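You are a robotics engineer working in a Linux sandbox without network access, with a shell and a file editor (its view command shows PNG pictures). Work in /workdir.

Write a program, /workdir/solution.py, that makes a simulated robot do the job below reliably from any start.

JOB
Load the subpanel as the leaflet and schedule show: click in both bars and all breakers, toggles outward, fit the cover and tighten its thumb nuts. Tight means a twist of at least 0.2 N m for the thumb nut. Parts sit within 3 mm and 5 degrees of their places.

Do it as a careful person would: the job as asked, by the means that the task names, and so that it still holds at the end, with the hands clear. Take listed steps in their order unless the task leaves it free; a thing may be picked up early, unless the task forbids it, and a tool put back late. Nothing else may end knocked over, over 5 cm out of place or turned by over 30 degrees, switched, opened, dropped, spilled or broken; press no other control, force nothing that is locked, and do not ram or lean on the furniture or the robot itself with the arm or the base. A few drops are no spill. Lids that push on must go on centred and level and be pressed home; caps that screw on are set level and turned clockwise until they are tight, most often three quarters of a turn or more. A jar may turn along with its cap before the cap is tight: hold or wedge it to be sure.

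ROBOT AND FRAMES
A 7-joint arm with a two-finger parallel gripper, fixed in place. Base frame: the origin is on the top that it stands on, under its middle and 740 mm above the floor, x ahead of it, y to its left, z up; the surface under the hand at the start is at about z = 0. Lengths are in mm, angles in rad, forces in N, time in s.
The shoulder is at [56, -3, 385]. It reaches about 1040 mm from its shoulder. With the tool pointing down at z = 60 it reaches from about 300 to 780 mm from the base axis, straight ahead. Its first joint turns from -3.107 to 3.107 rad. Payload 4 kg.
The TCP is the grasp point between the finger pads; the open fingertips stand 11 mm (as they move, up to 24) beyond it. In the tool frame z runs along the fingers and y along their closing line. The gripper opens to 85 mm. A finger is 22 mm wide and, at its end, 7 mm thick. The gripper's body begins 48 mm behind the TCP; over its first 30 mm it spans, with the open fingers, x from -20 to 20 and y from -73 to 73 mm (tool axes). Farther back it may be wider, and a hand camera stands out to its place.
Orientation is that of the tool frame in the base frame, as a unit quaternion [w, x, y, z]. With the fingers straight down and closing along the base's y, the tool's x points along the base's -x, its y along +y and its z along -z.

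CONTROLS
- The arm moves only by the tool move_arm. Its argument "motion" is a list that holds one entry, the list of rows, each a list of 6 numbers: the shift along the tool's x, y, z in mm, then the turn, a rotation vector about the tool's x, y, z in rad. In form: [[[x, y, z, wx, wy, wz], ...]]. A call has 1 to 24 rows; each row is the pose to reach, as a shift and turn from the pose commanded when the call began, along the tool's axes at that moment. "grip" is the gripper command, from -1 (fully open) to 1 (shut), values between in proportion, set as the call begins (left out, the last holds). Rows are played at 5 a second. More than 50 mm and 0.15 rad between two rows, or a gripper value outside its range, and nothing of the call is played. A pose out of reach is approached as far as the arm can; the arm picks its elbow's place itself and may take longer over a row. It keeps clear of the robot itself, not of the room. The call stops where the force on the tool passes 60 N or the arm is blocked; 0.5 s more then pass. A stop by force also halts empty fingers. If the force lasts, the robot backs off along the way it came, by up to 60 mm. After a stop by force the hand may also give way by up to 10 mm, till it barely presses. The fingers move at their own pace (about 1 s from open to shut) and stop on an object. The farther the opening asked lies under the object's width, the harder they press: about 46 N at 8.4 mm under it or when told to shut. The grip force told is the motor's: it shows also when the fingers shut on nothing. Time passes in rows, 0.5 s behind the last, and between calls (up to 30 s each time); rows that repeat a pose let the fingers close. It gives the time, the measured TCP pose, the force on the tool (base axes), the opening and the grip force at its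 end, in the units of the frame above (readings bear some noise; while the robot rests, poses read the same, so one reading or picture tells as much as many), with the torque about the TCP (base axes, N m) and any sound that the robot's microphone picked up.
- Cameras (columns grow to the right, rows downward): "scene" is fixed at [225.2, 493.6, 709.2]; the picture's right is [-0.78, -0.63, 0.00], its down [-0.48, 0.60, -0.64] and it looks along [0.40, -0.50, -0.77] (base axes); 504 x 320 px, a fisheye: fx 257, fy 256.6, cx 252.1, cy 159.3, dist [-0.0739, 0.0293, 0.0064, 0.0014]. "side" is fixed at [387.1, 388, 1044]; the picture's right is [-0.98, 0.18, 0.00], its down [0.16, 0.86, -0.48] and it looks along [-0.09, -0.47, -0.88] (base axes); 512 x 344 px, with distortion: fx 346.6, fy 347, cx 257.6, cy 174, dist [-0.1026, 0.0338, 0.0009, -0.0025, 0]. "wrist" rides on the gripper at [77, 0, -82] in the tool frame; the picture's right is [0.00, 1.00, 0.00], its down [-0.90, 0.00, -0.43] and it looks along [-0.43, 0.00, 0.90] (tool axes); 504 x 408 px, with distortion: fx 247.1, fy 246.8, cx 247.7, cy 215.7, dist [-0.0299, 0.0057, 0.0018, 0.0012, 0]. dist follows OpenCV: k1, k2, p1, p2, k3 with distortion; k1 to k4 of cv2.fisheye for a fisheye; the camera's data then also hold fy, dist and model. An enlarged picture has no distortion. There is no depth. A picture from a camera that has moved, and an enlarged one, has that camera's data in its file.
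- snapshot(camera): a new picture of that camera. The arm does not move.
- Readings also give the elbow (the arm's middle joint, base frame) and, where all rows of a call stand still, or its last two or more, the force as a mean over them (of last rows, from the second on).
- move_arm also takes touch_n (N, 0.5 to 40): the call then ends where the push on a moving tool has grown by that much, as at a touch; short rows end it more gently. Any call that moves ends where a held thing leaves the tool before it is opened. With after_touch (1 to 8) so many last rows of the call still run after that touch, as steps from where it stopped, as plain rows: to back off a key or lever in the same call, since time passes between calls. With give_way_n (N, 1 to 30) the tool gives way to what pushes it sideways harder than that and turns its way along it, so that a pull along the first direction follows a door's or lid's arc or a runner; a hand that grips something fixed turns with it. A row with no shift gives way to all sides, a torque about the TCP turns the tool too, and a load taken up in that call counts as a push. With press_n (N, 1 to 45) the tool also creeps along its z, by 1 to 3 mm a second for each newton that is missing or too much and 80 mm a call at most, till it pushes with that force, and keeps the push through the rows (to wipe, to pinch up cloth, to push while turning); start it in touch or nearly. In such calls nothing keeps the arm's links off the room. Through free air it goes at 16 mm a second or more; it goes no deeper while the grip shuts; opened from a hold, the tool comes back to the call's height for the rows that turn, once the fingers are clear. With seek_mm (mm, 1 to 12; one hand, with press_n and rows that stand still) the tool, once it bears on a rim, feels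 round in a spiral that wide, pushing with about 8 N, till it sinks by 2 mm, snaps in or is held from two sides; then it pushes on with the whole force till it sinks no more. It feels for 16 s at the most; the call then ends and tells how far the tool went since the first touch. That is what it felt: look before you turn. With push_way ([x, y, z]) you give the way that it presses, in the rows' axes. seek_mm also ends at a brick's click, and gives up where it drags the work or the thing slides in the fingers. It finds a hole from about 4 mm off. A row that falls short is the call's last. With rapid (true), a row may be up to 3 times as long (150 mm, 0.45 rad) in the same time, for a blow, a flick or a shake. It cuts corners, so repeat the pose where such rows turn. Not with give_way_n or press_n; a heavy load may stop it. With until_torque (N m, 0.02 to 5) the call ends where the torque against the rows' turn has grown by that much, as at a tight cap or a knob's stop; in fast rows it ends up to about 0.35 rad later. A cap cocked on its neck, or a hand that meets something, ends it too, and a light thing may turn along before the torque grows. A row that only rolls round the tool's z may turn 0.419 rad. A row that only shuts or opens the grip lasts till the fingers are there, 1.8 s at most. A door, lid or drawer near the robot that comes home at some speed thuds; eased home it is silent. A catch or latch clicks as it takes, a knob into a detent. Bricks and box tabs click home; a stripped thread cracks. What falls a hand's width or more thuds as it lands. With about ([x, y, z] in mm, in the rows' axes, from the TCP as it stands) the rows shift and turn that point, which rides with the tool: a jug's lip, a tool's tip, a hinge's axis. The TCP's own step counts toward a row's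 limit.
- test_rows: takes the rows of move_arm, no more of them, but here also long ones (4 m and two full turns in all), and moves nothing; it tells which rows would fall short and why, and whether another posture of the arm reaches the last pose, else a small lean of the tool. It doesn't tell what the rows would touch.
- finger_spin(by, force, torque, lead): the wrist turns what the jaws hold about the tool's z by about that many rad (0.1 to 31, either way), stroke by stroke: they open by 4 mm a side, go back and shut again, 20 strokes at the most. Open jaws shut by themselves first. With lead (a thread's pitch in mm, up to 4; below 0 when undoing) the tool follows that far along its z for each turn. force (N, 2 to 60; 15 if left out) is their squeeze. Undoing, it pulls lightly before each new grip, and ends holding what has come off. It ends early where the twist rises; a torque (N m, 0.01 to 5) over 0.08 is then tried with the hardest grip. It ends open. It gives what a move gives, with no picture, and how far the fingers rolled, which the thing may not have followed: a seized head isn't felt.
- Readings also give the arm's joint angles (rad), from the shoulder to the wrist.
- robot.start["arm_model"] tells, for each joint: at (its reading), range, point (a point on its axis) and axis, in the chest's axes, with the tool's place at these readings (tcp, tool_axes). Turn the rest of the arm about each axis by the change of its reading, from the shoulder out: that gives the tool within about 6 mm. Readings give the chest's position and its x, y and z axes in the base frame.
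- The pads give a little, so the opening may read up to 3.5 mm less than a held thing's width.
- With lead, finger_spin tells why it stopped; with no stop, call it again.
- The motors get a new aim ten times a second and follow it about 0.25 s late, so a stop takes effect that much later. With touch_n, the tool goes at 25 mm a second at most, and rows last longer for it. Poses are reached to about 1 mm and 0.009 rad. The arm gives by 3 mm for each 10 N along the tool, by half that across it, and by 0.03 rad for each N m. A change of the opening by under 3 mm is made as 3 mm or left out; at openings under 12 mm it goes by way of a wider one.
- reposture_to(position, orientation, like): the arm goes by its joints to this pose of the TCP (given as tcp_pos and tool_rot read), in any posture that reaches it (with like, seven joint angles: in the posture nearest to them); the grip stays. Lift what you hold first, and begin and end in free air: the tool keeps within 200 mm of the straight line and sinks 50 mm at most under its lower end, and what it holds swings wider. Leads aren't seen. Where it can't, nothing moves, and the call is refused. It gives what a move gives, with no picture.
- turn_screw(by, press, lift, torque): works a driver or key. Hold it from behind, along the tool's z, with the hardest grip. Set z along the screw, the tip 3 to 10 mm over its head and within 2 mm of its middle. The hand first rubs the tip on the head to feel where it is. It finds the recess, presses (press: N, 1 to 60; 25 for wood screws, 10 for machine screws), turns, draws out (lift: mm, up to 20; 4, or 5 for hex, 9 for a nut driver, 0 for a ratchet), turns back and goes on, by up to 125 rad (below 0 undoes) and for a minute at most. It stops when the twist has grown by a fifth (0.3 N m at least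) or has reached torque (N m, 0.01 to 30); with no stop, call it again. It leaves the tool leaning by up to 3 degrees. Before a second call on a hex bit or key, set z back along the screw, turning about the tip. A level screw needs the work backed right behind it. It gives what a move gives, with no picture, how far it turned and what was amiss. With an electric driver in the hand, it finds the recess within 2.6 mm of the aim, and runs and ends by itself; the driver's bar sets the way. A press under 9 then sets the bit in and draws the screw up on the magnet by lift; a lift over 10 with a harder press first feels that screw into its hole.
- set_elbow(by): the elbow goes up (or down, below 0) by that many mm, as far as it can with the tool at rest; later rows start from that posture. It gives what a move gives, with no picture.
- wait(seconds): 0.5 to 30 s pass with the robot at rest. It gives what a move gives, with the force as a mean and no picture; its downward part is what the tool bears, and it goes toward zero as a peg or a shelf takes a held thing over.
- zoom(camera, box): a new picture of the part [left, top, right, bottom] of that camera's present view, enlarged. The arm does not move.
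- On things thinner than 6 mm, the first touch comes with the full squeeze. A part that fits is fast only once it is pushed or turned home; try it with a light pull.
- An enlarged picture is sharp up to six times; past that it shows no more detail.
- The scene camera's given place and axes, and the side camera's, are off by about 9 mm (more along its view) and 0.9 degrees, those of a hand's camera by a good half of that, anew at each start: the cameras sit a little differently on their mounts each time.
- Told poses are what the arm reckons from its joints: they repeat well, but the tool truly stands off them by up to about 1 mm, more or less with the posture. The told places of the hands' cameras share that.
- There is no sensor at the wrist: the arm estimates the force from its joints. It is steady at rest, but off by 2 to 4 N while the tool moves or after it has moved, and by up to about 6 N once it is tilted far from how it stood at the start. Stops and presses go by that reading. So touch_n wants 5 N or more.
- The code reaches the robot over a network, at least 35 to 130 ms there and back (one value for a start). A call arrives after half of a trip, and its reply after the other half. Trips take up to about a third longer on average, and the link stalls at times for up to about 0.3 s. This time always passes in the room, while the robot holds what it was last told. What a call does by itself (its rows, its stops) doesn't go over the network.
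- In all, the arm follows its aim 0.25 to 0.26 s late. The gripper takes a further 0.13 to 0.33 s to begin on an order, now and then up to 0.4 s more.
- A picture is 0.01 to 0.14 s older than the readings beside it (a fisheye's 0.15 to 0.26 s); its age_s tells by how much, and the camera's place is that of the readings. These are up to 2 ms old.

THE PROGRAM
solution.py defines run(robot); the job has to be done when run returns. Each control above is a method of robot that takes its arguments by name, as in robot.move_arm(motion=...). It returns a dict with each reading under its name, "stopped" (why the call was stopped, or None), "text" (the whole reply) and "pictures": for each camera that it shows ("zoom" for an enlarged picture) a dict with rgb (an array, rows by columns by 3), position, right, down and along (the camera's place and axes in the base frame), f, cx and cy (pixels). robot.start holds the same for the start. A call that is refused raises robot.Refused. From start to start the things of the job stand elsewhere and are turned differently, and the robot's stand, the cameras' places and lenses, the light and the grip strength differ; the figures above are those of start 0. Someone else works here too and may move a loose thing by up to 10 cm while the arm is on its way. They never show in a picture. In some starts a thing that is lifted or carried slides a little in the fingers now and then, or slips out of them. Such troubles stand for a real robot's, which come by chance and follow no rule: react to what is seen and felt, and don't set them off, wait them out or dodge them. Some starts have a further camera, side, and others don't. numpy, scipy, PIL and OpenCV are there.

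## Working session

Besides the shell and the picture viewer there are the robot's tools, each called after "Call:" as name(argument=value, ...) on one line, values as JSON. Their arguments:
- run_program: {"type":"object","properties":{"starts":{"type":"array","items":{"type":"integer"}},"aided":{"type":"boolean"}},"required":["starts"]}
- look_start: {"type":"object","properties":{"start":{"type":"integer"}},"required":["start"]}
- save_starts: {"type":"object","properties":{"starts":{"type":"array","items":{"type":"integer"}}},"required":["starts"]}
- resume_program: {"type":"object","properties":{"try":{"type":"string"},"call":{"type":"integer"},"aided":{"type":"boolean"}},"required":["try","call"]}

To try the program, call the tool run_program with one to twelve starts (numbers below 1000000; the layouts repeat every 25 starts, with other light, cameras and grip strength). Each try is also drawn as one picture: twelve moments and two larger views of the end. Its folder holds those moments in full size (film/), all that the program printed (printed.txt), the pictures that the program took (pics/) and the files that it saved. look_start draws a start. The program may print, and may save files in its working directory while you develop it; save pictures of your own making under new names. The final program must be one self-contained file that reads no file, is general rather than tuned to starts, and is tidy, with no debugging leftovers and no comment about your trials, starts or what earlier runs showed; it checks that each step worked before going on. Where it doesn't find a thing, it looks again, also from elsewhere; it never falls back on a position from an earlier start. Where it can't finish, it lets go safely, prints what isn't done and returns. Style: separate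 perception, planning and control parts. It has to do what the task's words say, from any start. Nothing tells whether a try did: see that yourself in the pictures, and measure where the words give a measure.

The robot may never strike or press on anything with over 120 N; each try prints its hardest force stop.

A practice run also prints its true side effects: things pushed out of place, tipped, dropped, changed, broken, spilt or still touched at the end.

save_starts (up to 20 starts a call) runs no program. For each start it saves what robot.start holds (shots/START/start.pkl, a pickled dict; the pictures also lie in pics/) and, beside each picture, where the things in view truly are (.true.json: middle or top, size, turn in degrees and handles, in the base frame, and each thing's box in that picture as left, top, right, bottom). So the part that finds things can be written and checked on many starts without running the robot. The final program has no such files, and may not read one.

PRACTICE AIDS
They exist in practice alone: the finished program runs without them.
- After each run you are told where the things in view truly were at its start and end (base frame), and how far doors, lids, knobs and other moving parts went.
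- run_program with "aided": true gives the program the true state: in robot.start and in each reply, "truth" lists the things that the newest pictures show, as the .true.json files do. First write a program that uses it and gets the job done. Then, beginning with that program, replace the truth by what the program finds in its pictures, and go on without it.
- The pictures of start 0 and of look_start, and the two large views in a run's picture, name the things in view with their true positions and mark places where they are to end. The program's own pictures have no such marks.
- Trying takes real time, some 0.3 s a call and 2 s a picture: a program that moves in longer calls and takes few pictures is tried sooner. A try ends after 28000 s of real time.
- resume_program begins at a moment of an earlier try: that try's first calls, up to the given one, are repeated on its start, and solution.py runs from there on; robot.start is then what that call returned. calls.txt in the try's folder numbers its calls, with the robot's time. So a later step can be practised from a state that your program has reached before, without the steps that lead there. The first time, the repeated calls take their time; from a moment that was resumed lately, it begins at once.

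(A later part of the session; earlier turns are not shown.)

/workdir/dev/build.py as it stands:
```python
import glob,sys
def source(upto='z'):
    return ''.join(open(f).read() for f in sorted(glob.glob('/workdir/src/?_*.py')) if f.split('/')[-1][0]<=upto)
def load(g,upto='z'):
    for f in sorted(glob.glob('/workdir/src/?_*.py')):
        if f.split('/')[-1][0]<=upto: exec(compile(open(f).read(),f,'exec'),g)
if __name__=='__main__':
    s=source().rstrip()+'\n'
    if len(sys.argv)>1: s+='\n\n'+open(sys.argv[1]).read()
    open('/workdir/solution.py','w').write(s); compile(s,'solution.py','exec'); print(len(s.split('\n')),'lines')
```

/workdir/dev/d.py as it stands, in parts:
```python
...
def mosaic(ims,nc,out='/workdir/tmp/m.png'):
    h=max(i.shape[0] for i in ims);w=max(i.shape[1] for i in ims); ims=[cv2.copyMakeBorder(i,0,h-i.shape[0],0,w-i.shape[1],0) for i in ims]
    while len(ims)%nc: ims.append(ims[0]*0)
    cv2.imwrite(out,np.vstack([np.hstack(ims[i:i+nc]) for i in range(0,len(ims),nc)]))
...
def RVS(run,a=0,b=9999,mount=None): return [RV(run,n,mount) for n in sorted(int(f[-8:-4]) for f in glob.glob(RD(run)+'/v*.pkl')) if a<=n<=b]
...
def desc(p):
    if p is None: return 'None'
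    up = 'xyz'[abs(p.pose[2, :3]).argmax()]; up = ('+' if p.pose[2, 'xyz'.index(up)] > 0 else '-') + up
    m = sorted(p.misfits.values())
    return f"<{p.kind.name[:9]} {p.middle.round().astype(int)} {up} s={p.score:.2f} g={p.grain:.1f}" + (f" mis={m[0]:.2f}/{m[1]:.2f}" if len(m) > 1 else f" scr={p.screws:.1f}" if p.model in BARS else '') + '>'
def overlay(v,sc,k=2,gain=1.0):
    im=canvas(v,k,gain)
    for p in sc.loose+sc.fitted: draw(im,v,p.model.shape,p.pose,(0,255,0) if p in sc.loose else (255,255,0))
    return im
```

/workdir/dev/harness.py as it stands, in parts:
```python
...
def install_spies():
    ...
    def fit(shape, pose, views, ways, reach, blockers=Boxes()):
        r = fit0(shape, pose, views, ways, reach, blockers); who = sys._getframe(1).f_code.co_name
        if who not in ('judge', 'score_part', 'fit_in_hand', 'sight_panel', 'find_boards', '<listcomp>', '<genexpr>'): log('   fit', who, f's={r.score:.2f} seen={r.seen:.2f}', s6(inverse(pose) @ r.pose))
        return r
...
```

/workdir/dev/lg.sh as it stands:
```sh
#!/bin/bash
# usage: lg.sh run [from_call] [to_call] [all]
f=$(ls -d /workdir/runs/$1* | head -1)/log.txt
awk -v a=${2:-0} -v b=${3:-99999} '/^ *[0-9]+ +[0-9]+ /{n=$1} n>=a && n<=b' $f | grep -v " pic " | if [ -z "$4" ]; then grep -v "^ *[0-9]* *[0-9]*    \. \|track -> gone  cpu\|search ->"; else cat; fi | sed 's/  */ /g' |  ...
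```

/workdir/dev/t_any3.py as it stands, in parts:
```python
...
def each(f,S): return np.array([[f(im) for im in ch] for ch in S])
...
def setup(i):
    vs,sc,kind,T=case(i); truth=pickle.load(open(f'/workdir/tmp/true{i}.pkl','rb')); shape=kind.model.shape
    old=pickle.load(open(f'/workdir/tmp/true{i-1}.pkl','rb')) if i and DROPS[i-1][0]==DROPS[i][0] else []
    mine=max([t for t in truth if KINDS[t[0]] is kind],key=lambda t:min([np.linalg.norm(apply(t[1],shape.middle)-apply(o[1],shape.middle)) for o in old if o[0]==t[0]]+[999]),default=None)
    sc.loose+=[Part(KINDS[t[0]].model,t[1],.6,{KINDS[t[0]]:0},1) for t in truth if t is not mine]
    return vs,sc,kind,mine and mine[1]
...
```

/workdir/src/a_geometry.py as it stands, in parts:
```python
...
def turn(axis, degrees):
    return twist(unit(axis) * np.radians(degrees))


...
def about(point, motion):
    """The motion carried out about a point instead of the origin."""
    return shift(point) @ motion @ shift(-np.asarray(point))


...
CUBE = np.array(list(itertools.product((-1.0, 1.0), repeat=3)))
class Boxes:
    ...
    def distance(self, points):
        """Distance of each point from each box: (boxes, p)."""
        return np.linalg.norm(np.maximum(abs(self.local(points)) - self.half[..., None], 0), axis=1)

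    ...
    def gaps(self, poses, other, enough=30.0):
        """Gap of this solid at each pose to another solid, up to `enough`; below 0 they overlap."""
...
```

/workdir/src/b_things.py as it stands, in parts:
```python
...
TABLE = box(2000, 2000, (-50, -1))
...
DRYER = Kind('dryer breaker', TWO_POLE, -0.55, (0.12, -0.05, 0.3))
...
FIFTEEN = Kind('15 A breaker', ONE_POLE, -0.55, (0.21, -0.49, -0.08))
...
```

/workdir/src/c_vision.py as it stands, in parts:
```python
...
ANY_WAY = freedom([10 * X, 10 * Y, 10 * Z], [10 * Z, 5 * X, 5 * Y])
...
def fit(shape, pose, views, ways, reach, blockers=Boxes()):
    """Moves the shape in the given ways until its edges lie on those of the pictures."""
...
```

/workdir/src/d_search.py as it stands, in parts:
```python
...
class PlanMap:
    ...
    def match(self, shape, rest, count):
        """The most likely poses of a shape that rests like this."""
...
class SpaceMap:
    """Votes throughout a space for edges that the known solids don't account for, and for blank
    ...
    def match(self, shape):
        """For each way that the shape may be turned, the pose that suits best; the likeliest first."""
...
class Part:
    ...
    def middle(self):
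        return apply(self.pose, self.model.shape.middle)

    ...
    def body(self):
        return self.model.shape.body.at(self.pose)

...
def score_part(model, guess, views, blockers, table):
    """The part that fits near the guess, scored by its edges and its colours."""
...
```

```bash
cd /workdir; W=200 dev/lg.sh 044_start305 564 575 all;  W=200 dev/lg.sh 044_start305 604 638 all
```

```text
 564 1191 . 7 touch_n=12 p [ 430.9 -160.5 68.3] F [ 2.2 -0.9 1. ] Tz 0.15 op 54.0 q [-0.3 0.8 0.3 2. -0.7 0.5 -0.5] el 664
 565 1192 . 1 p [ 430.9 -160.5 68.6] F [ 2.3 -1.1 1.1] Tz 0.14 op 54.0 q [-0.3 0.8 0.3 2. -0.7 0.5 -0.5] el 664
 566 1194 . 1 grip=1.0 p [ 430.9 -160.5 68.7] F [ 2.2 -1. 1.1] Tz 0.17 op 42.0 q [-0.3 0.8 0.3 2. -0.7 0.5 -0.5] el 664
 567 1195 . 3 p [ 431.4 -160.3 88.6] F [ 2. -0.4 -1.6] Tz 0.04 op 42.0 q [-0.3 0.8 0.3 2. -0.6 0.6 -0.5] el 678
 567 1195 pick_up -> w=42 tilt=8 cpu=0.1
 568 1200 . 20 p [260.9 142. 159.3] F [-1.6 0.3 0.1] Tz 0.08 op 42.0 q [ 0.5 0.4 -0. 2.4 -0.1 0.4 -0.4] el 764
 569 1200 in_hand s=0.62 seen=0.43 w=315 [-0.2 0.2 -0.4 0.1 -0. 0. ] 
 569 1200 carry -> place=True tilt=8 cpu=1.4
 569 1200 install 
 569 1200 fit install s=0.66 seen=0.18 [-0.2 0.2 0.2 0. -0. -0. ]
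 570 1202 . 1 p [261.2 142.1 159.4] F [-1.5 0.5 0. ] Tz 0.05 op 42.0 q [ 0.5 0.4 -0. 2.4 -0.1 0.4 -0.4] el 764
 571 1204 . 14 touch_n=10 p [260.6 142.7 133.8] F [-1.3 -1.7 -1.6] Tz 0.02 op 42.0 q [ 0.5 0.5 -0. 2.4 -0.2 0.3 -0.4] el 747 stopped in row 7: touch
 572 1205 . 2 p [260.8 141.6 161.3] F [ 1.4 -0.2 -0.6] Tz -0.06 op 42.0 q [ 0.5 0.4 -0. 2.4 -0.1 0.5 -0.4] el 765
 572 1205 SETBACK something is in its way
 572 1205 PRINT 15 A breaker, left column, place 5: something is in its way; trying again
 572 1205 recover 
 573 1210 . 20 p [ 452.3 -180.6 94.2] F [ 1.6 1.1 -0.7] Tz 0.19 op 42.0 q [-0.3 0.8 0.3 1.8 -0.6 0.7 -0.5] el 671
 574 1210 in_hand s=0.61 seen=0.43 w=307 [-0.1 -0.1 0.2 -0. -0. -0. ] 
 574 1210 carry -> place=False tilt=8 cpu=1.3
 574 1210 set_down 
 575 1212 . 1 p [ 452.4 -180.6 93.6] F [ 0.5 1.6 -0.7] Tz 0.1 op 42.0 q [-0.3 0.8 0.3 1.9 -0.6 0.7 -0.5] el 671
 604 1257 . 1 p [ 444. -180.7 68.4] F [1.9 0.6 1.4] Tz 0.11 op 54.3 q [-0.6 0.9 -0.1 1.9 -0.2 0.5 -0.9] el 661
 605 1259 . 1 grip=1.0 p [ 444. -180.7 68.5] F [1.9 0.9 1.4] Tz 0.11 op 42.0 q [-0.6 0.9 -0.1 1.9 -0.2 0.5 -0.9] el 662
 606 1261 . 3 p [ 443.9 -180. 89.3] F [ 1.8 -1. -0.5] Tz 0.07 op 42.0 q [-0.6 0.8 -0.1 1.9 -0.2 0.5 -0.9] el 676
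 606 1261 pick_up -> w=42 tilt=8 cpu=0.1
 607 1265 . 20 p [262.1 142.3 158.2] F [ 0.9 -1.4 -1.1] Tz 0.02 op 42.0 q [ 0.2 0.5 -0.4 2.4 0.2 0.5 -0.8] el 757
 608 1265 in_hand s=0.65 seen=0.43 w=345 [-0.7 -0.5 -0.1 -0. -0. -0. ] 
 608 1265 carry -> place=True tilt=8 cpu=1.5
 608 1265 install 
 608 1265 fit install s=0.65 seen=0.18 [-0.2 0.1 0.4 -0. -0. -0. ]
 609 1268 . 1 p [260.8 142.6 159.2] F [ 1.5 -1.6 -0.7] Tz -0.06 op 42.0 q [ 0.2 0.5 -0.4 2.4 0.2 0.5 -0.8] el 757
 610 1270 . 14 touch_n=10 p [260.3 142.7 120.6] F [ 1.4 -1.6 1.1] Tz -0.02 op 42.0 q [ 0.3 0.6 -0.3 2.4 0.3 0.3 -0.9] el 732 stopped in row 10: touch
 611 1272 . 3 p [260. 142.3 160.3] F [-0.3 -0.5 -0.6] Tz -0.08 op 42.0 q [ 0.2 0.5 -0.4 2.4 0.3 0.5 -0.8] el 757
 611 1272 SETBACK something is in its way
 611 1272 PRINT 15 A breaker, left column, place 5: something is in its way; trying again
 611 1272 recover 
 612 1277 . 20 p [ 451.8 -180.6 93.4] F [ 1.7 -0.5 -0.3] Tz 0.09 op 42.0 q [-0.5 0.8 -0. 1.8 -0.1 0.6 -0.9] el 677
 613 1277 in_hand s=0.63 seen=0.43 w=338 [ 0. 0. -0.1 0. -0. -0. ] 
 613 1277 carry -> place=False tilt=8 cpu=1.4
 613 1277 set_down 
 614 1279 . 1 p [ 451.9 -180.4 93.6] F [ 1.7 -0.6 -0.3] Tz 0.07 op 42.0 q [-0.5 0.8 -0. 1.8 -0.1 0.6 -0.9] el 677
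 615 1282 . 13 touch_n=8.0 p [ 452.3 -179.8 68.8] F [ 0.2 -0.3 2.5] Tz -0.05 op 42.0 q [-0.6 0.9 -0.1 1.8 -0.2 0.5 -0.9] el 660 stopped in row 12: touch
 615 1282 let_go snaps=6 pops=0
 616 1284 . 1 grip=-0.27 p [ 451.5 -180.4 68.4] F [ 0.5 -0.2 1.7] Tz -0.06 op 54.0 q [-0.6 0.9 -0.1 1.8 -0.2 0.5 -0.9] el 660
 617 1285 . 3 p [ 451.5 -185.3 103.2] F [-0.2 -0.3 -0.9] Tz 0.12 op 54.0 q [-0.6 0.8 -0. 1.8 -0.2 0.6 -0.9] el 683
 617 1285 inspect <15 A brea [ 451 -179 34] +z s=0.70 g=0.3 mis=0.19/1.59>
 618 1287 . 8 p [ 421.7 -142.9 195.1] F [ 1.3 -1.3 2. ] Tz 0.06 op 54.0 q [-0. 0.4 0.2 2.3 0.3 0.2 -0.9] el 769
 620 1287 track -> gone cpu=0.1
 620 1287 search -> 11 cpu=2.4
 620 1287 inspect -> <15 A brea [ 452 -180 34] +z s=0.79 g=0.3 mis=0.14/1.61> cpu=2.6
 620 1287 pick_up <15 A brea [ 452 -180 34] +z s=0.79 g=0.3 mis=0.14/1.61>
 621 1293 . 8 p [ 452.1 -186.1 102.9] F [0.8 0.5 1.5] Tz 0.07 op 54.0 q [-0.6 0.8 -0. 1.8 -0.2 0.6 -0.9] el 682
 622 1293 fit take s=0.67 seen=0.51 [ 0.3 0.5 -0.4 0. -0.1 0. ]
 623 1294 . 1 p [ 452.1 -186.2 103.3] F [0.6 0.8 1.5] Tz 0.07 op 54.0 q [-0.6 0.8 -0. 1.8 -0.2 0.6 -0.9] el 682
 624 1296 . 8 touch_n=12 p [ 452.2 -180.1 69. ] F [ 1.1 -2.3 2.5] Tz 0.11 op 54.0 q [-0.6 0.9 -0.1 1.8 -0.2 0.5 -0.9] el 660
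 625 1297 . 1 p [ 452.2 -180.2 69.2] F [ 1.2 -2.3 2.5] Tz 0.1 op 54.0 q [-0.6 0.9 -0.1 1.8 -0.2 0.5 -0.9] el 660
 626 1299 . 1 grip=1.0 p [ 452.2 -180.2 68.4] F [ 1.4 -1.9 3.2] Tz 0.04 op 42.0 q [-0.6 0.9 -0.1 1.8 -0.2 0.5 -0.9] el 659
 627 1300 . 3 p [ 452. -180. 88.7] F [ 1.9 -1.5 0.1] Tz 0.18 op 42.0 q [-0.6 0.8 -0. 1.8 -0.2 0.6 -0.9] el 674
 627 1300 pick_up -> w=42 tilt=8 cpu=0.1
 628 1305 . 20 p [261.3 141.9 159. ] F [0.2 1.8 1.2] Tz 0.22 op 42.0 q [ 0.2 0.5 -0.4 2.4 0.2 0.5 -0.8] el 758
 629 1305 in_hand s=0.64 seen=0.43 w=339 [-0.1 0.2 0.1 -0. 0. -0.1] 
 629 1305 carry -> place=True tilt=8 cpu=1.4
 629 1305 install 
 629 1305 fit install s=0.66 seen=0.18 [-0.2 -0. 0.2 0. -0. -0. ]
 630 1307 . 1 p [260.1 142.4 159.8] F [1.3 1. 0.8] Tz 0.11 op 42.0 q [ 0.2 0.5 -0.4 2.4 0.2 0.5 -0.8] el 758
 631 1310 . 14 touch_n=10 p [259.3 142.1 92.4] F [ 1.9 -0.2 -1.1] Tz 0.04 op 42.0 q [ 0.4 0.7 -0.2 2.4 0.3 0.2 -0.8] el 709
 632 1311 . 1 p [261. 141.7 90.1] F [ 1.2 -0.4 -1.2] Tz -0.04 op 42.0 q [ 0.4 0.7 -0.2 2.4 0.3 0.2 -0.8] el 707
 633 1312 . 1 p [261.2 142.3 89.8] F [-1.6 -0.1 0.7] Tz 0.13 op 42.0 q [ 0.4 0.7 -0.2 2.4 0.3 0.2 -0.8] el 707
 634 1314 . 4 touch_n=8.0 p [261. 142.2 83.6] F [-1.3 -1. 2.3] Tz 0.14 op 42.0 q [ 0.4 0.7 -0.2 2.4 0.3 0.2 -0.8] el 701 stopped in row 4: touch
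 635 1315 . 5 press_n=32 push_way= p [260.5 142.4 82.6] F [-5.9 0.8 31.9] Tz -0.01 op 42.0 q [ 0.4 0.7 -0.2 2.4 0.3 0.2 -0.8] el 700 heard: snap
 635 1315 let_go snaps=7 pops=0
 636 1316 . 1 p [260.5 142.4 82.6] F [-4.1 1.2 -1.2] Tz -0.01 op 42.0 q [ 0.4 0.7 -0.2 2.4 0.3 0.2 -0.8] el 700
 637 1317 . 1 grip=-0.15 p [262.1 142.4 82.7] F [0. 1.4 1.8] Tz 0.11 op 49.1 q [ 0.4 0.7 -0.2 2.4 0.3 0.2 -0.8] el 701
 638 1319 . 3 p [266.5 141.9 118.1] F [1.1 1.1 1.2] Tz 0.1 op 49.1 q [ 0.3 0.6 -0.3 2.4 0.3 0.3 -0.8] el 730
 638 1319 fill ===== 7 ground fault breaker left column, place 6
 638 1319 inspect <ground fa [488 467 12] -y s=0.70 g=0.3 mis=0.18/0.46>
```

```bash
cd /workdir; sed -i "s/'sight_panel', 'find_boards',/'sight_panel', 'find_boards', 'refit',/" dev/harness.py; sed -i 's/grep -v " pic "/grep -v " pic \\|fit refit"/' dev/lg.sh; for r in 02 03 04; do cat runs/${r}?_*/log.txt 2>/dev/null | grep -o "SETBACK.*" ; done | sort | uniq -c | sort -rn; cat runs/0[234]?_*/log.txt | grep -c " install $"; grep -n "STUD\b" src/b_things.py | head -5; grep -n "^def breaker" -A32 src/b_things.py | head -60
```

```text
     47 SETBACK the hand cannot get there
     46 SETBACK it slipped out of the fingers
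     28 SETBACK dev stop
     15 SETBACK it does not go in
     12 SETBACK the fingers met something
     11 SETBACK it is no longer where it was
      8 SETBACK there is no room for the fingers
      6 SETBACK something is in its way
      4 SETBACK it could not be turned the right way
      3 SETBACK it cannot be made out in the fingers
      2 SETBACK the fingers did not close on it as they should
      2 SETBACK something lies where it was to be set down
      2 SETBACK no 15 A breaker is to be seen
      2 SETBACK move_arm was refused: row 1 steps farther than a row can; nothing moved
      1 SETBACK there is no room to turn the nut
      1 SETBACK the neutral bar would not go to its place
      1 SETBACK the ground bar would not go to its place
      1 SETBACK the cover would not go to its place
      1 SETBACK the arm was held up on its way: stopped in row 7: the held thing left the tool; the commanded pose is now the measured one
      1 SETBACK the arm was held up on its way: stopped in row 5: the held thing left the tool; the commanded pose is now the measured one
      1 SETBACK no range breaker is to be seen
      1 SETBACK no neutral bar is to be seen
      1 SETBACK no ground fault breaker is to be seen
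      1 SETBACK no ground bar is to be seen
      1 SETBACK no cover is to be seen
      1 SETBACK it keeps shifting in the fingers
445
86:STUD, STUD_TOP, COVER_SEAT = 107.0, 84.0, 66.0
103:    studs = mirrored(box(5.5, (STUD - 5.5, STUD + 5.5), (4, COVER_SEAT))
104:                     + box(3, (STUD - 3, STUD + 3), (COVER_SEAT, STUD_TOP)), Y)
111:    holes = [(np.array([0, side * STUD, 2.0]), 3.9) for side in (-1, 1)]
305:          Place(THUMB_NUT, shift(0, STUD, COVER_SEAT + 2), 'back stud'),
115:def breaker_shape(poles):
116-    """Origin under its middle; the toggle sits toward +x, which is to face outward."""
117-    half = poles * PITCH / 2 - 0.3
118-    body = solid(box(38, half - 1.4, (0, 5.4)), box(38, half, (5.4, 44)), box(21, half, (44, 58)),
119-                 box((1.2, 13.9), half - 4.3, (58, 68)))
120-    return Shape(body, step=4, bevel=0.35)
121-
122-
123-def bar_shape(length, terminals, copper):
124-    """Origin under its middle, long along y, the screws on top and the wire holes in the sides."""
125-    body, rings = box(7, length / 2, (0, 17)), []
126-    for y in 10.16 * (np.arange(terminals) - (terminals - 1) / 2):
127-        rings += [(np.array([0, y, 18]), 2.9)] + [(np.array([x, y, 8.5]), 1.9, X) for x in (-7, 7)]
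128-    return Shape(body + box(3, length / 2 - 6, (17, 18)), step=4, bevel=0.15, rings=rings, drawn=body,
129-                 warm=body if copper else Boxes())
130-
131-
132-def nut_shape():
133-    body = solid(*[box(12.4, 3.4, (0, 14)).at(turn(Z, angle)) for angle in range(0, 180, 30)])
134-    return Shape(body, step=2.5, drawn=Boxes(), rings=[(14 * Z, 12.7), (0 * Z, 12.7), (14 * Z, 3.2)], warm=body)
135-
136-
137-def board_shape(width, span, lean, foot, printed):
138-    """A sheet that leans back from its foot, which is the origin, with printed fields."""
139-    sheet = box(width / 2, span, (-3, 0)).at(turn(X, 90 - lean))
140-    return Shape(sheet + foot, step=10, drawn=sheet + printed.at(turn(X, 90 - lean)))
141-
142-
143-PANEL, COVER, NUT = panel_shape(), cover_shape(), nut_shape()
144-SINGLE, DOUBLE = breaker_shape(1), breaker_shape(2)
145-LONG_BAR, SHORT_BAR = bar_shape(140, 13, copper=False), bar_shape(90, 8, copper=True)
146-LEAFLET = board_shape(420, (8, 308), 30, box(210, (5, 190), (0, 8)), box(200, (102, 189), (0, 0.3)))
147-STAND = solid(box((-90, 121), (-130, 216), (67, 101)), box(22, 22, (101, 1200)).at(shift(-55, 161, 0)),
--
186:def breaker_grips(shape):
187-    """By the ends of the raised block, either within its width, to go in beside a neighbour, or
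188-    clear of the table when it lies on its side; or else by the body or a shoulder."""
189-    half, grips = shape.high[1], pinches(X, 42, Z, 45.7 * Z)
190-    for side, angle in itertools.product((-1, 1), (8, 15, 22, 30, 37)):
191-        sin, cos = sine_cosine(angle)
192-        across = min(0, half - 1.7 - 11 * cos - 12.3 * sin / cos)
193-        grips += pinches(X, 42, side * sin * Y + cos * Z, side * across * Y + (45.7 + 11 * sin) * Z, 0.5 * sin * cos)
194-    for side, angle in itertools.product((-1, 1), range(0, 136, 15)):
195-        sin, cos = sine_cosine(angle)
196-        across = max(3.5 - half + 11 * abs(cos), half - 25)
197-        if 15 <= angle <= 105:
198-            tip = side * across * Y + (45.7 + 11 * sin + 1.3 * max(0, -cos) * (half - across)) * Z
199-            grips += pinches(X, 42, side * sin * Y + cos * Z, tip, 0.5 * abs(cos))
200-        grips += pinches(X, 76, side * sin * Y + cos * Z, side * across * Y + 26 * Z, 0.8, False)
201-        grips += pinches(Y, 2 * half, side * sin * X + cos * Z, 12 * side * sin * X + (26 + 10 * cos) * Z, 0.8, False)
202-    for side, end, angle in itertools.product((-1, 1), (-1, 1), range(0, 76, 15)):
203-        sin, cos = sine_cosine(angle)
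204-        tip = end * (23 + 11 * cos) * X + side * max(3.5 - half + 11 * sin, half - 25) * Y + 22 * Z
205-        grips += pinches(Z, 44, end * sin * X + side * cos * Y, tip, 1.2, False)
206-    return grips
207-
208-
209-def bar_grips(shape):
210-    """By the sides, which fits into the holder, or by top and bottom."""
211-    grips, end = [], shape.high[1] - 12
```

```bash
cd /workdir; for f in $(grep -l "SETBACK something is in its way" runs/0[234]?_*/log.txt); do echo $f; grep -B2 -A1 "SETBACK something is in its way" $f | grep "touch_n\|PRINT" | sed 's/  */ /g' | cut -c1-170; done; echo;  for f in $(grep -l "SETBACK the fingers met something" runs/0[34]?_*/log.txt); do echo $f; grep -B6 "SETBACK the fingers met something" $f | grep "touch_n\|fit take" | sed 's/  */ /g' | cut -c1-170; done
```

```text
runs/035_start204/log.txt
 620 1132 . 14 touch_n=10 p [336.8 209.8 133.9] F [-1.4 -2.1 -0.7] Tz 0.2 op 42.2 q [ 0.8 0.6 0.2 2.2 -0.3 0.4 -0.3] el 734 stopped in row 8: touch
 621 1133 PRINT 20 A breaker, right column, place 3: something is in its way; trying again
runs/035_start213/log.txt
 708 1360 . 14 touch_n=10 p [337.3 208.4 132.9] F [-1.7 3.4 -2.4] Tz -0.04 op 42.0 q [ 0.8 0.6 0.3 2.2 -0.4 0.4 -0.3] el 733 stopped in row 7: touch
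 709 1361 PRINT 20 A breaker, right column, place 3: something is in its way; trying again
 731 1403 . 14 touch_n=10 p [337.1 208.5 133. ] F [ 0.7 2.1 -2. ] Tz -0.03 op 42.0 q [ 0.9 0.6 0.3 2.2 -0.5 0.4 -0.2] el 731 stopped in row 7: touch
 732 1404 PRINT 20 A breaker, right column, place 3: something is in its way; trying again
runs/035_start221/log.txt
 578 1127 . 14 touch_n=10 p [335.8 108.3 133. ] F [0.2 1.8 0. ] Tz 0.12 op 42.0 q [ 0.5 0.5 0.2 2.3 -0.4 0.3 0. ] el 745 stopped in row 7: touch
 579 1128 PRINT 20 A breaker, right column, place 3: something is in its way; trying again
runs/044_start305/log.txt
 571 1204 . 14 touch_n=10 p [260.6 142.7 133.8] F [-1.3 -1.7 -1.6] Tz 0.02 op 42.0 q [ 0.5 0.5 -0. 2.4 -0.2 0.3 -0.4] el 747 stopped in row 7: touch
 572 1205 PRINT 15 A breaker, left column, place 5: something is in its way; trying again
 610 1270 . 14 touch_n=10 p [260.3 142.7 120.6] F [ 1.4 -1.6 1.1] Tz -0.02 op 42.0 q [ 0.3 0.6 -0.3 2.4 0.3 0.3 -0.9] el 732 stopped in row 10: touch
 611 1272 PRINT 15 A breaker, left column, place 5: something is in its way; trying again

runs/031_start29/log.txt
 268 514 fit take s=0.73 seen=0.37 [ 0.8 0.5 -0.1 0. -0.5 -0. ]
 270 517 . 8 touch_n=12 p [180.5 641.8 44.5] F [ 3.3 0.2 -0.2] Tz -0.12 op 54.4 q [ 1.4 1.2 -0. 1. 0. 1. 0.6] el 533 stopped in row 8: touch
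 510 938 fit take s=0.77 seen=0.49 [-0.4 -0.4 0.2 -0.1 0.1 -0. ]
 512 941 . 8 touch_n=12 p [460.2 235.1 41.8] F [-0.3 -1.3 3.7] Tz 0.01 op 63.6 q [ 0.6 0.9 0.1 1.8 -0.1 0.4 -0.5] el 639 stopped in row 8: touch
 521 957 fit take s=0.72 seen=0.22 [ 0.1 0.5 -1.3 0. 0. -0. ]
 523 959 . 7 touch_n=12 p [461.5 234.6 41.3] F [ 0.6 -0.5 2.7] Tz -0.1 op 63.6 q [ 0.5 0.9 -0.1 1.8 0.2 0.4 2.4] el 637 stopped in row 7: touch
 529 969 fit take s=0.73 seen=0.39 [ 0.6 0.2 -0.6 0. 0.1 -0. ]
 531 972 . 7 touch_n=12 p [465.8 226.8 48.5] F [ 0.1 -0.2 3.8] Tz -0.09 op 63.2 q [ 0.4 1. -0.2 1.5 0.1 0.9 2.5] el 599 stopped in row 5: touch
runs/031_start35/log.txt
 263 506 fit take s=0.70 seen=0.37 [-0.2 -0.1 0.7 -0. 0.3 -0. ]
 265 509 . 7 touch_n=12 p [482.3 226.4 33.2] F [-1.1 0.2 1.8] Tz -0.02 op 85.1 q [ 0.4 1. -0.2 1.7 0.4 0.5 2. ] el 621 stopped in row 7: touch
 272 523 fit take s=0.64 seen=0.49 [-0.3 0.5 0. 0. 0.1 0. ]
 274 526 . 7 touch_n=12 p [105.6 267.3 28.6] F [-0.3 1.4 2. ] Tz 0.04 op 85.1 q [ 1.2 0.9 0.1 2.3 -1.2 0.3 0.8] el 641 stopped in row 7: touch
runs/033_start101/log.txt
1175 2099 fit take s=0.67 seen=0.46 [ 0.4 -1.1 -2.9 -0.1 0. -0. ]
1177 2102 . 7 touch_n=12 p [484.5 84.1 36.5] F [-1.5 1.2 -1.4] Tz -0.05 op 57.2 q [0.5 0.9 0.3 2. 0.1 0.1 0.3] el 640 stops so far: 1, the hardest at 60 N stopped in row 
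runs/035_start203/log.txt
 482 889 fit take s=0.37 seen=0.40 [ 2.6 -1. 5.5 -0. -0.6 0. ]
 484 892 . 7 touch_n=12 p [331.5 463.9 44. ] F [-0.3 -0.5 0.2] Tz -0.02 op 53.9 q [ 1.1 1.1 0.3 1.4 -0.6 0.9 -0.6] el 579 stopped in row 7: touch
runs/035_start208/log.txt
 467 888 fit take s=0.71 seen=0.51 [ 0.3 -0.1 1.2 0.1 -0.1 0. ]
 469 891 . 7 touch_n=12 p [291.5 573.4 27.8] F [-2. 3.9 3.2] Tz -0.21 op 54.0 q [ 1.8 1.7 0.5 0.8 0.7 1.3 -2.3] el 337 stopped in row 5: touch
 491 928 fit take s=0.70 seen=0.51 [-0.1 -0.1 -0.3 0.1 0.6 -0. ]
 493 931 . 8 touch_n=12 p [256.3 450.9 28.5] F [-0.8 3.2 7.6] Tz -0.12 op 54.0 q [ 1.7 1.6 0.1 0.9 0.8 1.6 -2.6] el 371 stopped in row 5: touch
runs/044_start306/log.txt
 333 695 fit take s=0.75 seen=0.38 [ 0. 0.6 -0.5 0.1 0.2 -0. ]
 335 698 . 8 touch_n=12 p [122. 640. 44.9] F [ 0.3 -1.2 0.1] Tz -0.01 op 54.4 q [ 1.4 1.2 -0.2 1. 0.3 1. -0.3] el 535 stopped in row 7: touch
 642 1281 fit take s=0.68 seen=0.51 [ 0.1 -0.9 -1.3 -0. -0.2 -0. ]
 644 1283 . 8 touch_n=12 p [246.1 467.1 28.1] F [-2.4 -1. 4. ] Tz -0.43 op 54.0 q [ 0.6 1.7 -0.4 0.7 -0.5 1.7 2.4] el 331 stopped in row 4: touch
```

```bash
cd /workdir; W=170 dev/lg.sh 044_start305 328 362 | grep -v "   \. \|fit take\|noroute"; W=170 dev/lg.sh 044_start305 518 560 | grep -v "   \. \|fit take\|noroute" | head -20; cat > tmp/v1.py <<'EOF'
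import sys; sys.path.insert(0,'/workdir/dev')
from d import *
vs=RVS('044_start305',358,371)
mosaic([overlay(v,v.scene,1,1.1) for v in vs],3)
for v in vs: print(v.n,[(t['centre'],t['tilt'],t['yaw']) for t in v.d['truth'] if t['name'].startswith('fifteen') ])
print([desc(p) for p in vs[-1].scene.loose if p.middle[1]<100])
EOF
python tmp/v1.py
```

```text
 328 686 pick_up <15 A brea [ 431 -160 12] -y s=0.63 g=0.4 mis=0.26/1.38>
 336 704 pick_up -> w=42 tilt=15 cpu=0.1
 341 716 in_hand s=0.58 seen=0.24 w=197 [-0.1 -0.2 -1.2 0. -0.1 0. ] 
 341 716 carry -> place=False tilt=75 cpu=0.9
 341 716 set_down 
 343 721 let_go snaps=3 pops=0
 345 723 pick_up <15 A brea [ 431 -160 34] +z s=0.63 g=0.4 mis=0.26/1.38>
 355 744 pick_up -> w=42 tilt=0 cpu=0.1
 357 747 SETBACK it slipped out of the fingers
 357 747 PRINT 15 A breaker, left column, place 2: it slipped out of the fingers; trying again
 357 747 recover 
 357 747 look_for_fallen 
 361 752 look_for_fallen -> 1 cpu=4.6
 361 752 rummage [429. -34. 0.]
 518 1096 fill ===== 6 15 A breaker left column, place 5
 518 1096 inspect <15 A brea [476 -28 12] -y s=0.47 g=1.3 mis=0.56/2.03>
 522 1102 inspect -> <15 A brea [476 -28 12] -y s=0.67 g=0.3 mis=0.38/1.98> cpu=1.2
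 522 1102 pick_up <15 A brea [476 -28 12] -y s=0.67 g=0.3 mis=0.38/1.98>
 531 1118 pick_up -> w=76 tilt=15 cpu=2.0
 534 1131 carry -> place=False tilt=15 cpu=0.2
 534 1131 set_down 
 536 1134 let_go snaps=6 pops=0
 538 1137 inspect <15 A brea [ 431 -159 12] -y s=0.67 g=0.3 mis=0.38/1.98>
 542 1141 inspect -> <15 A brea [ 432 -159 12] -y s=0.64 g=0.4 mis=0.23/1.50> cpu=2.7
 542 1141 pick_up <15 A brea [ 432 -159 12] -y s=0.64 g=0.4 mis=0.23/1.50>
 550 1158 pick_up -> w=42 tilt=15 cpu=0.1
 554 1169 in_hand s=0.60 seen=0.24 w=218 [ 0.3 0.2 -1.6 0.1 0.1 -0. ] 
 554 1169 carry -> place=False tilt=75 cpu=0.8
 554 1169 set_down 
 556 1173 let_go snaps=6 pops=0
 558 1176 pick_up <15 A brea [ 431 -159 34] +z s=0.64 g=0.4 mis=0.23/1.50>
361 [([171.0, 452.0, 34.0], 0, -90.0), ([32.0, 460.0, 12.0], 90, -60.0), ([475.0, -28.0, 12.0], 90, -158.0)]
363 [([171.0, 452.0, 34.0], 0, -90.0), ([32.0, 460.0, 12.0], 90, -60.0), ([475.0, -28.0, 12.0], 90, -158.0)]
365 [([171.0, 452.0, 34.0], 0, -90.0), ([32.0, 460.0, 12.0], 90, -60.0), ([475.0, -28.0, 12.0], 90, -158.0)]
367 [([171.0, 452.0, 34.0], 0, -90.0), ([32.0, 460.0, 12.0], 90, -60.0), ([475.0, -28.0, 12.0], 90, -158.0)]
369 [([171.0, 452.0, 34.0], 0, -90.0), ([32.0, 460.0, 12.0], 90, -60.0), ([475.0, -28.0, 12.0], 90, -158.0)]
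371 [([171.0, 452.0, 34.0], 0, -90.0), ([32.0, 460.0, 12.0], 90, -60.0), ([475.0, -28.0, 12.0], 90, -158.0)]
['<cover [ 207 -244    9] +z s=0.80 g=1.7>', '<thumb nut [ 450 -295    7] +z s=0.69 g=1.7>', '<thumb nut [ 589 -305    7] +z s=0.63 g=1.2>', '<15 A brea [477 -28  12] -y s=0.54 g=1.3 mis=0.40/1.89>']
```

View /workdir/tmp/m.png

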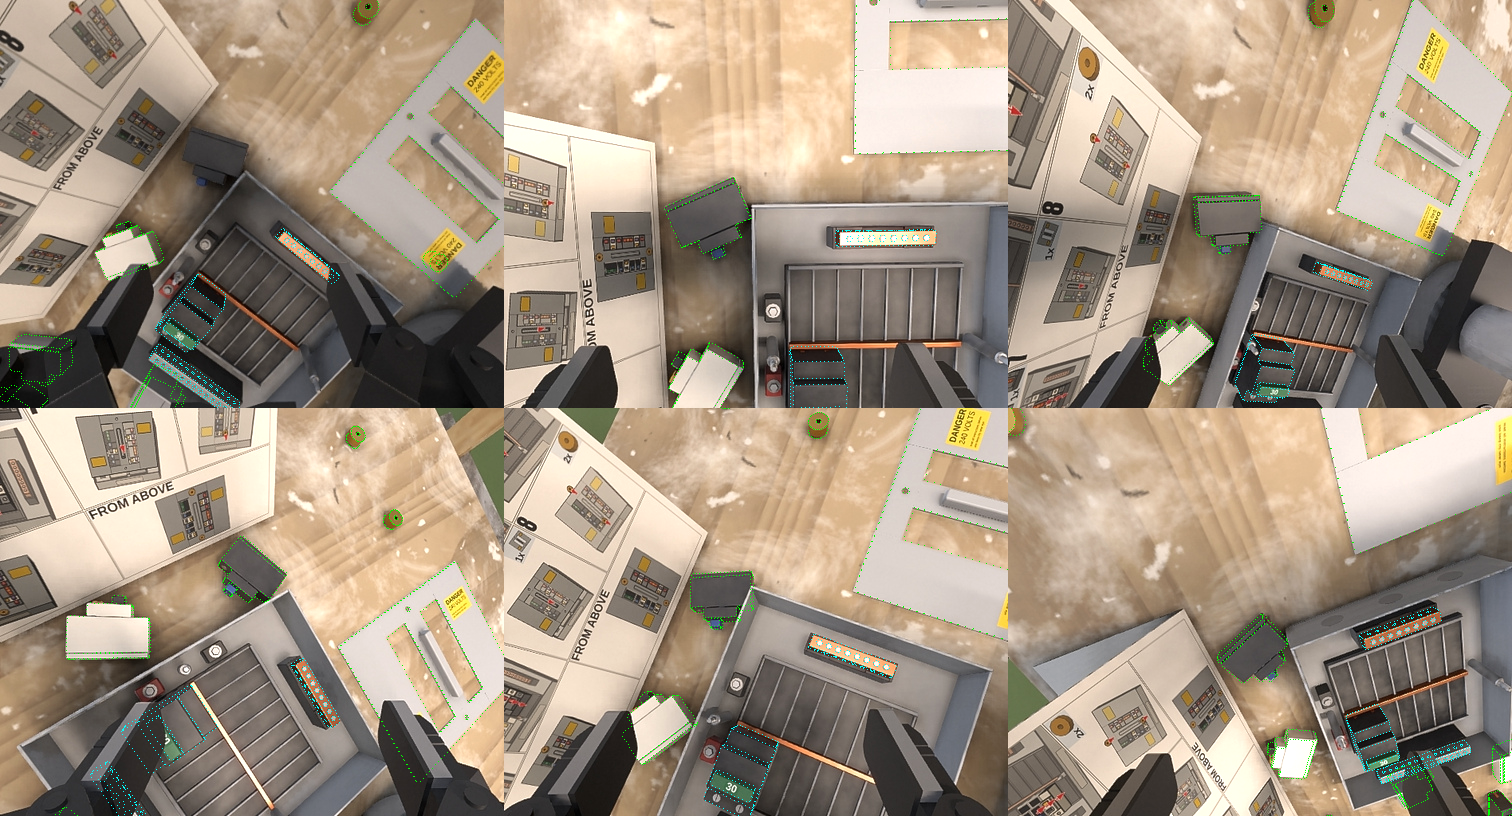

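```bash
cd /workdir; cat > dev/t_sp2.py <<'EOF'
import sys; sys.argv=sys.argv[:2]
from t_any3 import setup
from d import *
EXTRA=[('044_start302',414,423,FIFTEEN),('044_start302',424,433,FIFTEEN),('044_start303',245,255,DRYER),('044_start305',257,266,FIFTEEN),('044_start305',362,371,FIFTEEN),('044_start305',372,381,FIFTEEN),('044_start306',243,252,DRYER)]
for i in eval(sys.argv[1]):
    if i<23: vs,sc,kind,true=setup(i)
    else:
        r,a,b,kind=EXTRA[i-23]; vs=RVS(r,a,b); sc=vs[-1].scene
    model=kind.model; shape=model.shape; c=sc.panel[:3,3]+40*Z+CUBE*[150,150,40]; low,high=c.min(0),c.max(0)
    def refit(pose): return fit(shape, fit(shape, pose, vs, ANY_WAY, 5, solids).pose, vs, ANY_WAY, 3, solids)
    def rests(poses, leeway): return abs(shape.body.gaps(poses, solids + TABLE)) < leeway
    out=[]
    for rep in range(2):
        solids=sc.solids(); solids = solids[solids.distance((low + high)[None] / 2)[:, 0] < np.linalg.norm(high - low)]
        space = SpaceMap(vs, sc.table, low, high, max(3.0, shape.radius / 25), solids)
        guesses = np.array(space.match(shape)[:3000])
        fits = sorted(map(refit, guesses[rests(guesses, 8)][:120]), key=lambda each: -each.weight)[:10]
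        fits += [refit(each.pose @ about(shape.middle, turn(axis, 180))) for each in fits for axis in (X, Y, Z)]
        found = max((each for each in fits if rests(each.pose, 3.5)), key=lambda each: each.weight, default=None)
        if found is None: out.append('none'); break
        p=score_part(model, found.pose, vs, solids, sc.table)
        own=np.mean([fit(shape,found.pose,[v],ANY_WAY*1e-3,1.2,solids).score for v in vs])
        out.append(f'{p.middle.round().astype(int)} s={found.score:.2f} w={found.weight:.0f} p={p.score:.2f} mis={p.misfits.get(kind,0):.2f}')
        pickle.dump((found.pose,),open(f'/workdir/tmp/sp2_{i}_{rep}.pkl','wb'))
        sc.loose.append(p)
    print(i,kind.name[:8],*out,sep=' | ',flush=True)
EOF
(python dev/t_sp2.py "[23,24,25,26,27,28,29,19,20]+list(range(0,6))" > tmp/sp_a.txt 2>&1 &  python dev/t_sp2.py "list(range(6,19))+[21,22]" > tmp/sp_b.txt 2>&1; wait); cat tmp/sp_a.txt tmp/sp_b.txt
```

```text
Still running in the background as job /tmp/bash_jobs.1000/1dd0fcf3c309 (pid 12915).
```

```bash
cat /tmp/bash_jobs.1000/1dd0fcf3c309/stdout | cut -c1-170
```

```text
23 | 15 A bre | [358  92  46] s=0.43 w=323 p=0.25 mis=0.75 | [288 265  79] s=0.34 w=120 p=0.15 mis=0.75
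24 | 15 A bre | [359  92  50] s=0.42 w=268 p=0.23 mis=0.75 | [230 184  36] s=0.30 w=23 p=0.14 mis=0.62
25 | dryer br | [276  94  45] s=0.61 w=784 p=0.42 mis=0.75 | [366  86  57] s=0.36 w=93 p=0.24 mis=0.48
26 | 15 A bre | [245  60  32] s=0.66 w=855 p=0.56 mis=0.38 | [313  11  76] s=0.38 w=199 p=0.19 mis=0.75
27 | 15 A bre | [289 129  38] s=0.36 w=144 p=0.27 mis=0.38 | [323  51  39] s=0.38 w=156 p=0.25 mis=0.51
28 | 15 A bre | [354  70  89] s=0.31 w=104 p=0.16 mis=0.58 | [326  63  41] s=0.50 w=306 p=0.38 mis=0.46
29 | dryer br | [297 135  53] s=0.57 w=611 p=0.43 mis=0.52 | [278 197  95] s=0.37 w=175 p=0.24 mis=0.51
19 | ground f | [244 164  35] s=0.42 w=294 p=0.27 mis=1.13 | [324 161  40] s=0.39 w=231 p=0.32 mis=1.45
20 | 15 A bre | [265 226  49] s=0.37 w=110 p=0.26 mis=0.44 | [229 156  29] s=0.33 w=74 p=0.22 mis=0.41
0 | 15 A bre | [314  18  31] s=0.56 w=636 p=0.53 mis=0.09 | [281 157  81] s=0.33 w=106 p=0.14 mis=0.75
1 | ground f | [258 -14  46] s=0.66 w=912 p=0.58 mis=0.33 | [307 154  79] s=0.31 w=40 p=0.12 mis=0.75
2 | arc faul | [345 -34  45] s=0.62 w=649 p=0.44 mis=0.75 | [310 154  82] s=0.32 w=96 p=0.14 mis=0.75
3 | dryer br | [320  99  54] s=0.53 w=846 p=0.48 mis=0.19 | [320 202  55] s=0.29 w=-5 p=0.17 mis=0.49
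4 | 15 A bre | [291 206  32] s=0.51 w=524 p=0.50 mis=0.07 | [268 156  61] s=0.32 w=61 p=0.12 mis=0.93
5 | ground f | [234 133  36] s=0.72 w=1073 p=0.69 mis=0.09 | [331 154  73] s=0.31 w=-20 p=0.17 mis=1.61
6 | 15 A bre | none
7 | 15 A bre | [382  97  36] s=0.49 w=530 p=0.46 mis=0.14 | [240 100  43] s=0.34 w=83 p=0.21 mis=0.51
8 | 15 A bre | [312  99  37] s=0.53 w=657 p=0.50 mis=0.10 | [258 168  36] s=0.39 w=162 p=0.25 mis=0.45
9 | ground f | [377  55  59] s=0.66 w=915 p=0.64 mis=0.07 | [259 168  49] s=0.32 w=18 p=0.24 mis=1.45
10 | 20 A bre | [233  89  33] s=0.64 w=816 p=0.62 mis=0.07 | [272 178  45] s=0.32 w=76 p=0.21 mis=1.31
11 | 15 A bre | [266 130  37] s=0.62 w=937 p=0.61 mis=0.06 | [312  61  76] s=0.33 w=158 p=0.12 mis=0.75
12 | ground f | [378  68  33] s=0.68 w=887 p=0.64 mis=0.17 | [314  68  50] s=0.38 w=167 p=0.19 mis=0.75
13 | 15 A bre | [360 129  46] s=0.65 w=903 p=0.59 mis=0.24 | [299  68  48] s=0.40 w=233 p=0.21 mis=0.75
14 | 15 A bre | [394 263  75] s=0.64 w=955 p=0.62 mis=0.10 | [307  68  49] s=0.39 w=201 p=0.19 mis=0.75
15 | neutral  | [228 318  38] s=0.82 w=1003 p=0.82 mis=0.00 | [426 203  88] s=0.32 w=197 p=0.29 mis=0.00
16 | ground b | [242 249  33] s=0.76 w=677 p=0.76 mis=0.00 | [316 115  18] s=0.41 w=134 p=0.00 mis=0.00
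17 | dryer br | [344 314  52] s=0.66 w=1089 p=0.62 mis=0.16 | [347 132  77] s=0.31 w=156 p=0.12 mis=0.75
18 | 15 A bre | [319 173  41] s=0.61 w=804 p=0.56 mis=0.18 | none
21 | 15 A bre | [268 331  77] s=0.60 w=798 p=0.55 mis=0.19 | [265 226  49] s=0.38 w=154 p=0.29 mis=0.39
22 | ground f | [381 153  51] s=0.64 w=775 p=0.59 mis=0.18 | [297 165  59] s=0.39 w=209 p=0.28 mis=1.31
```

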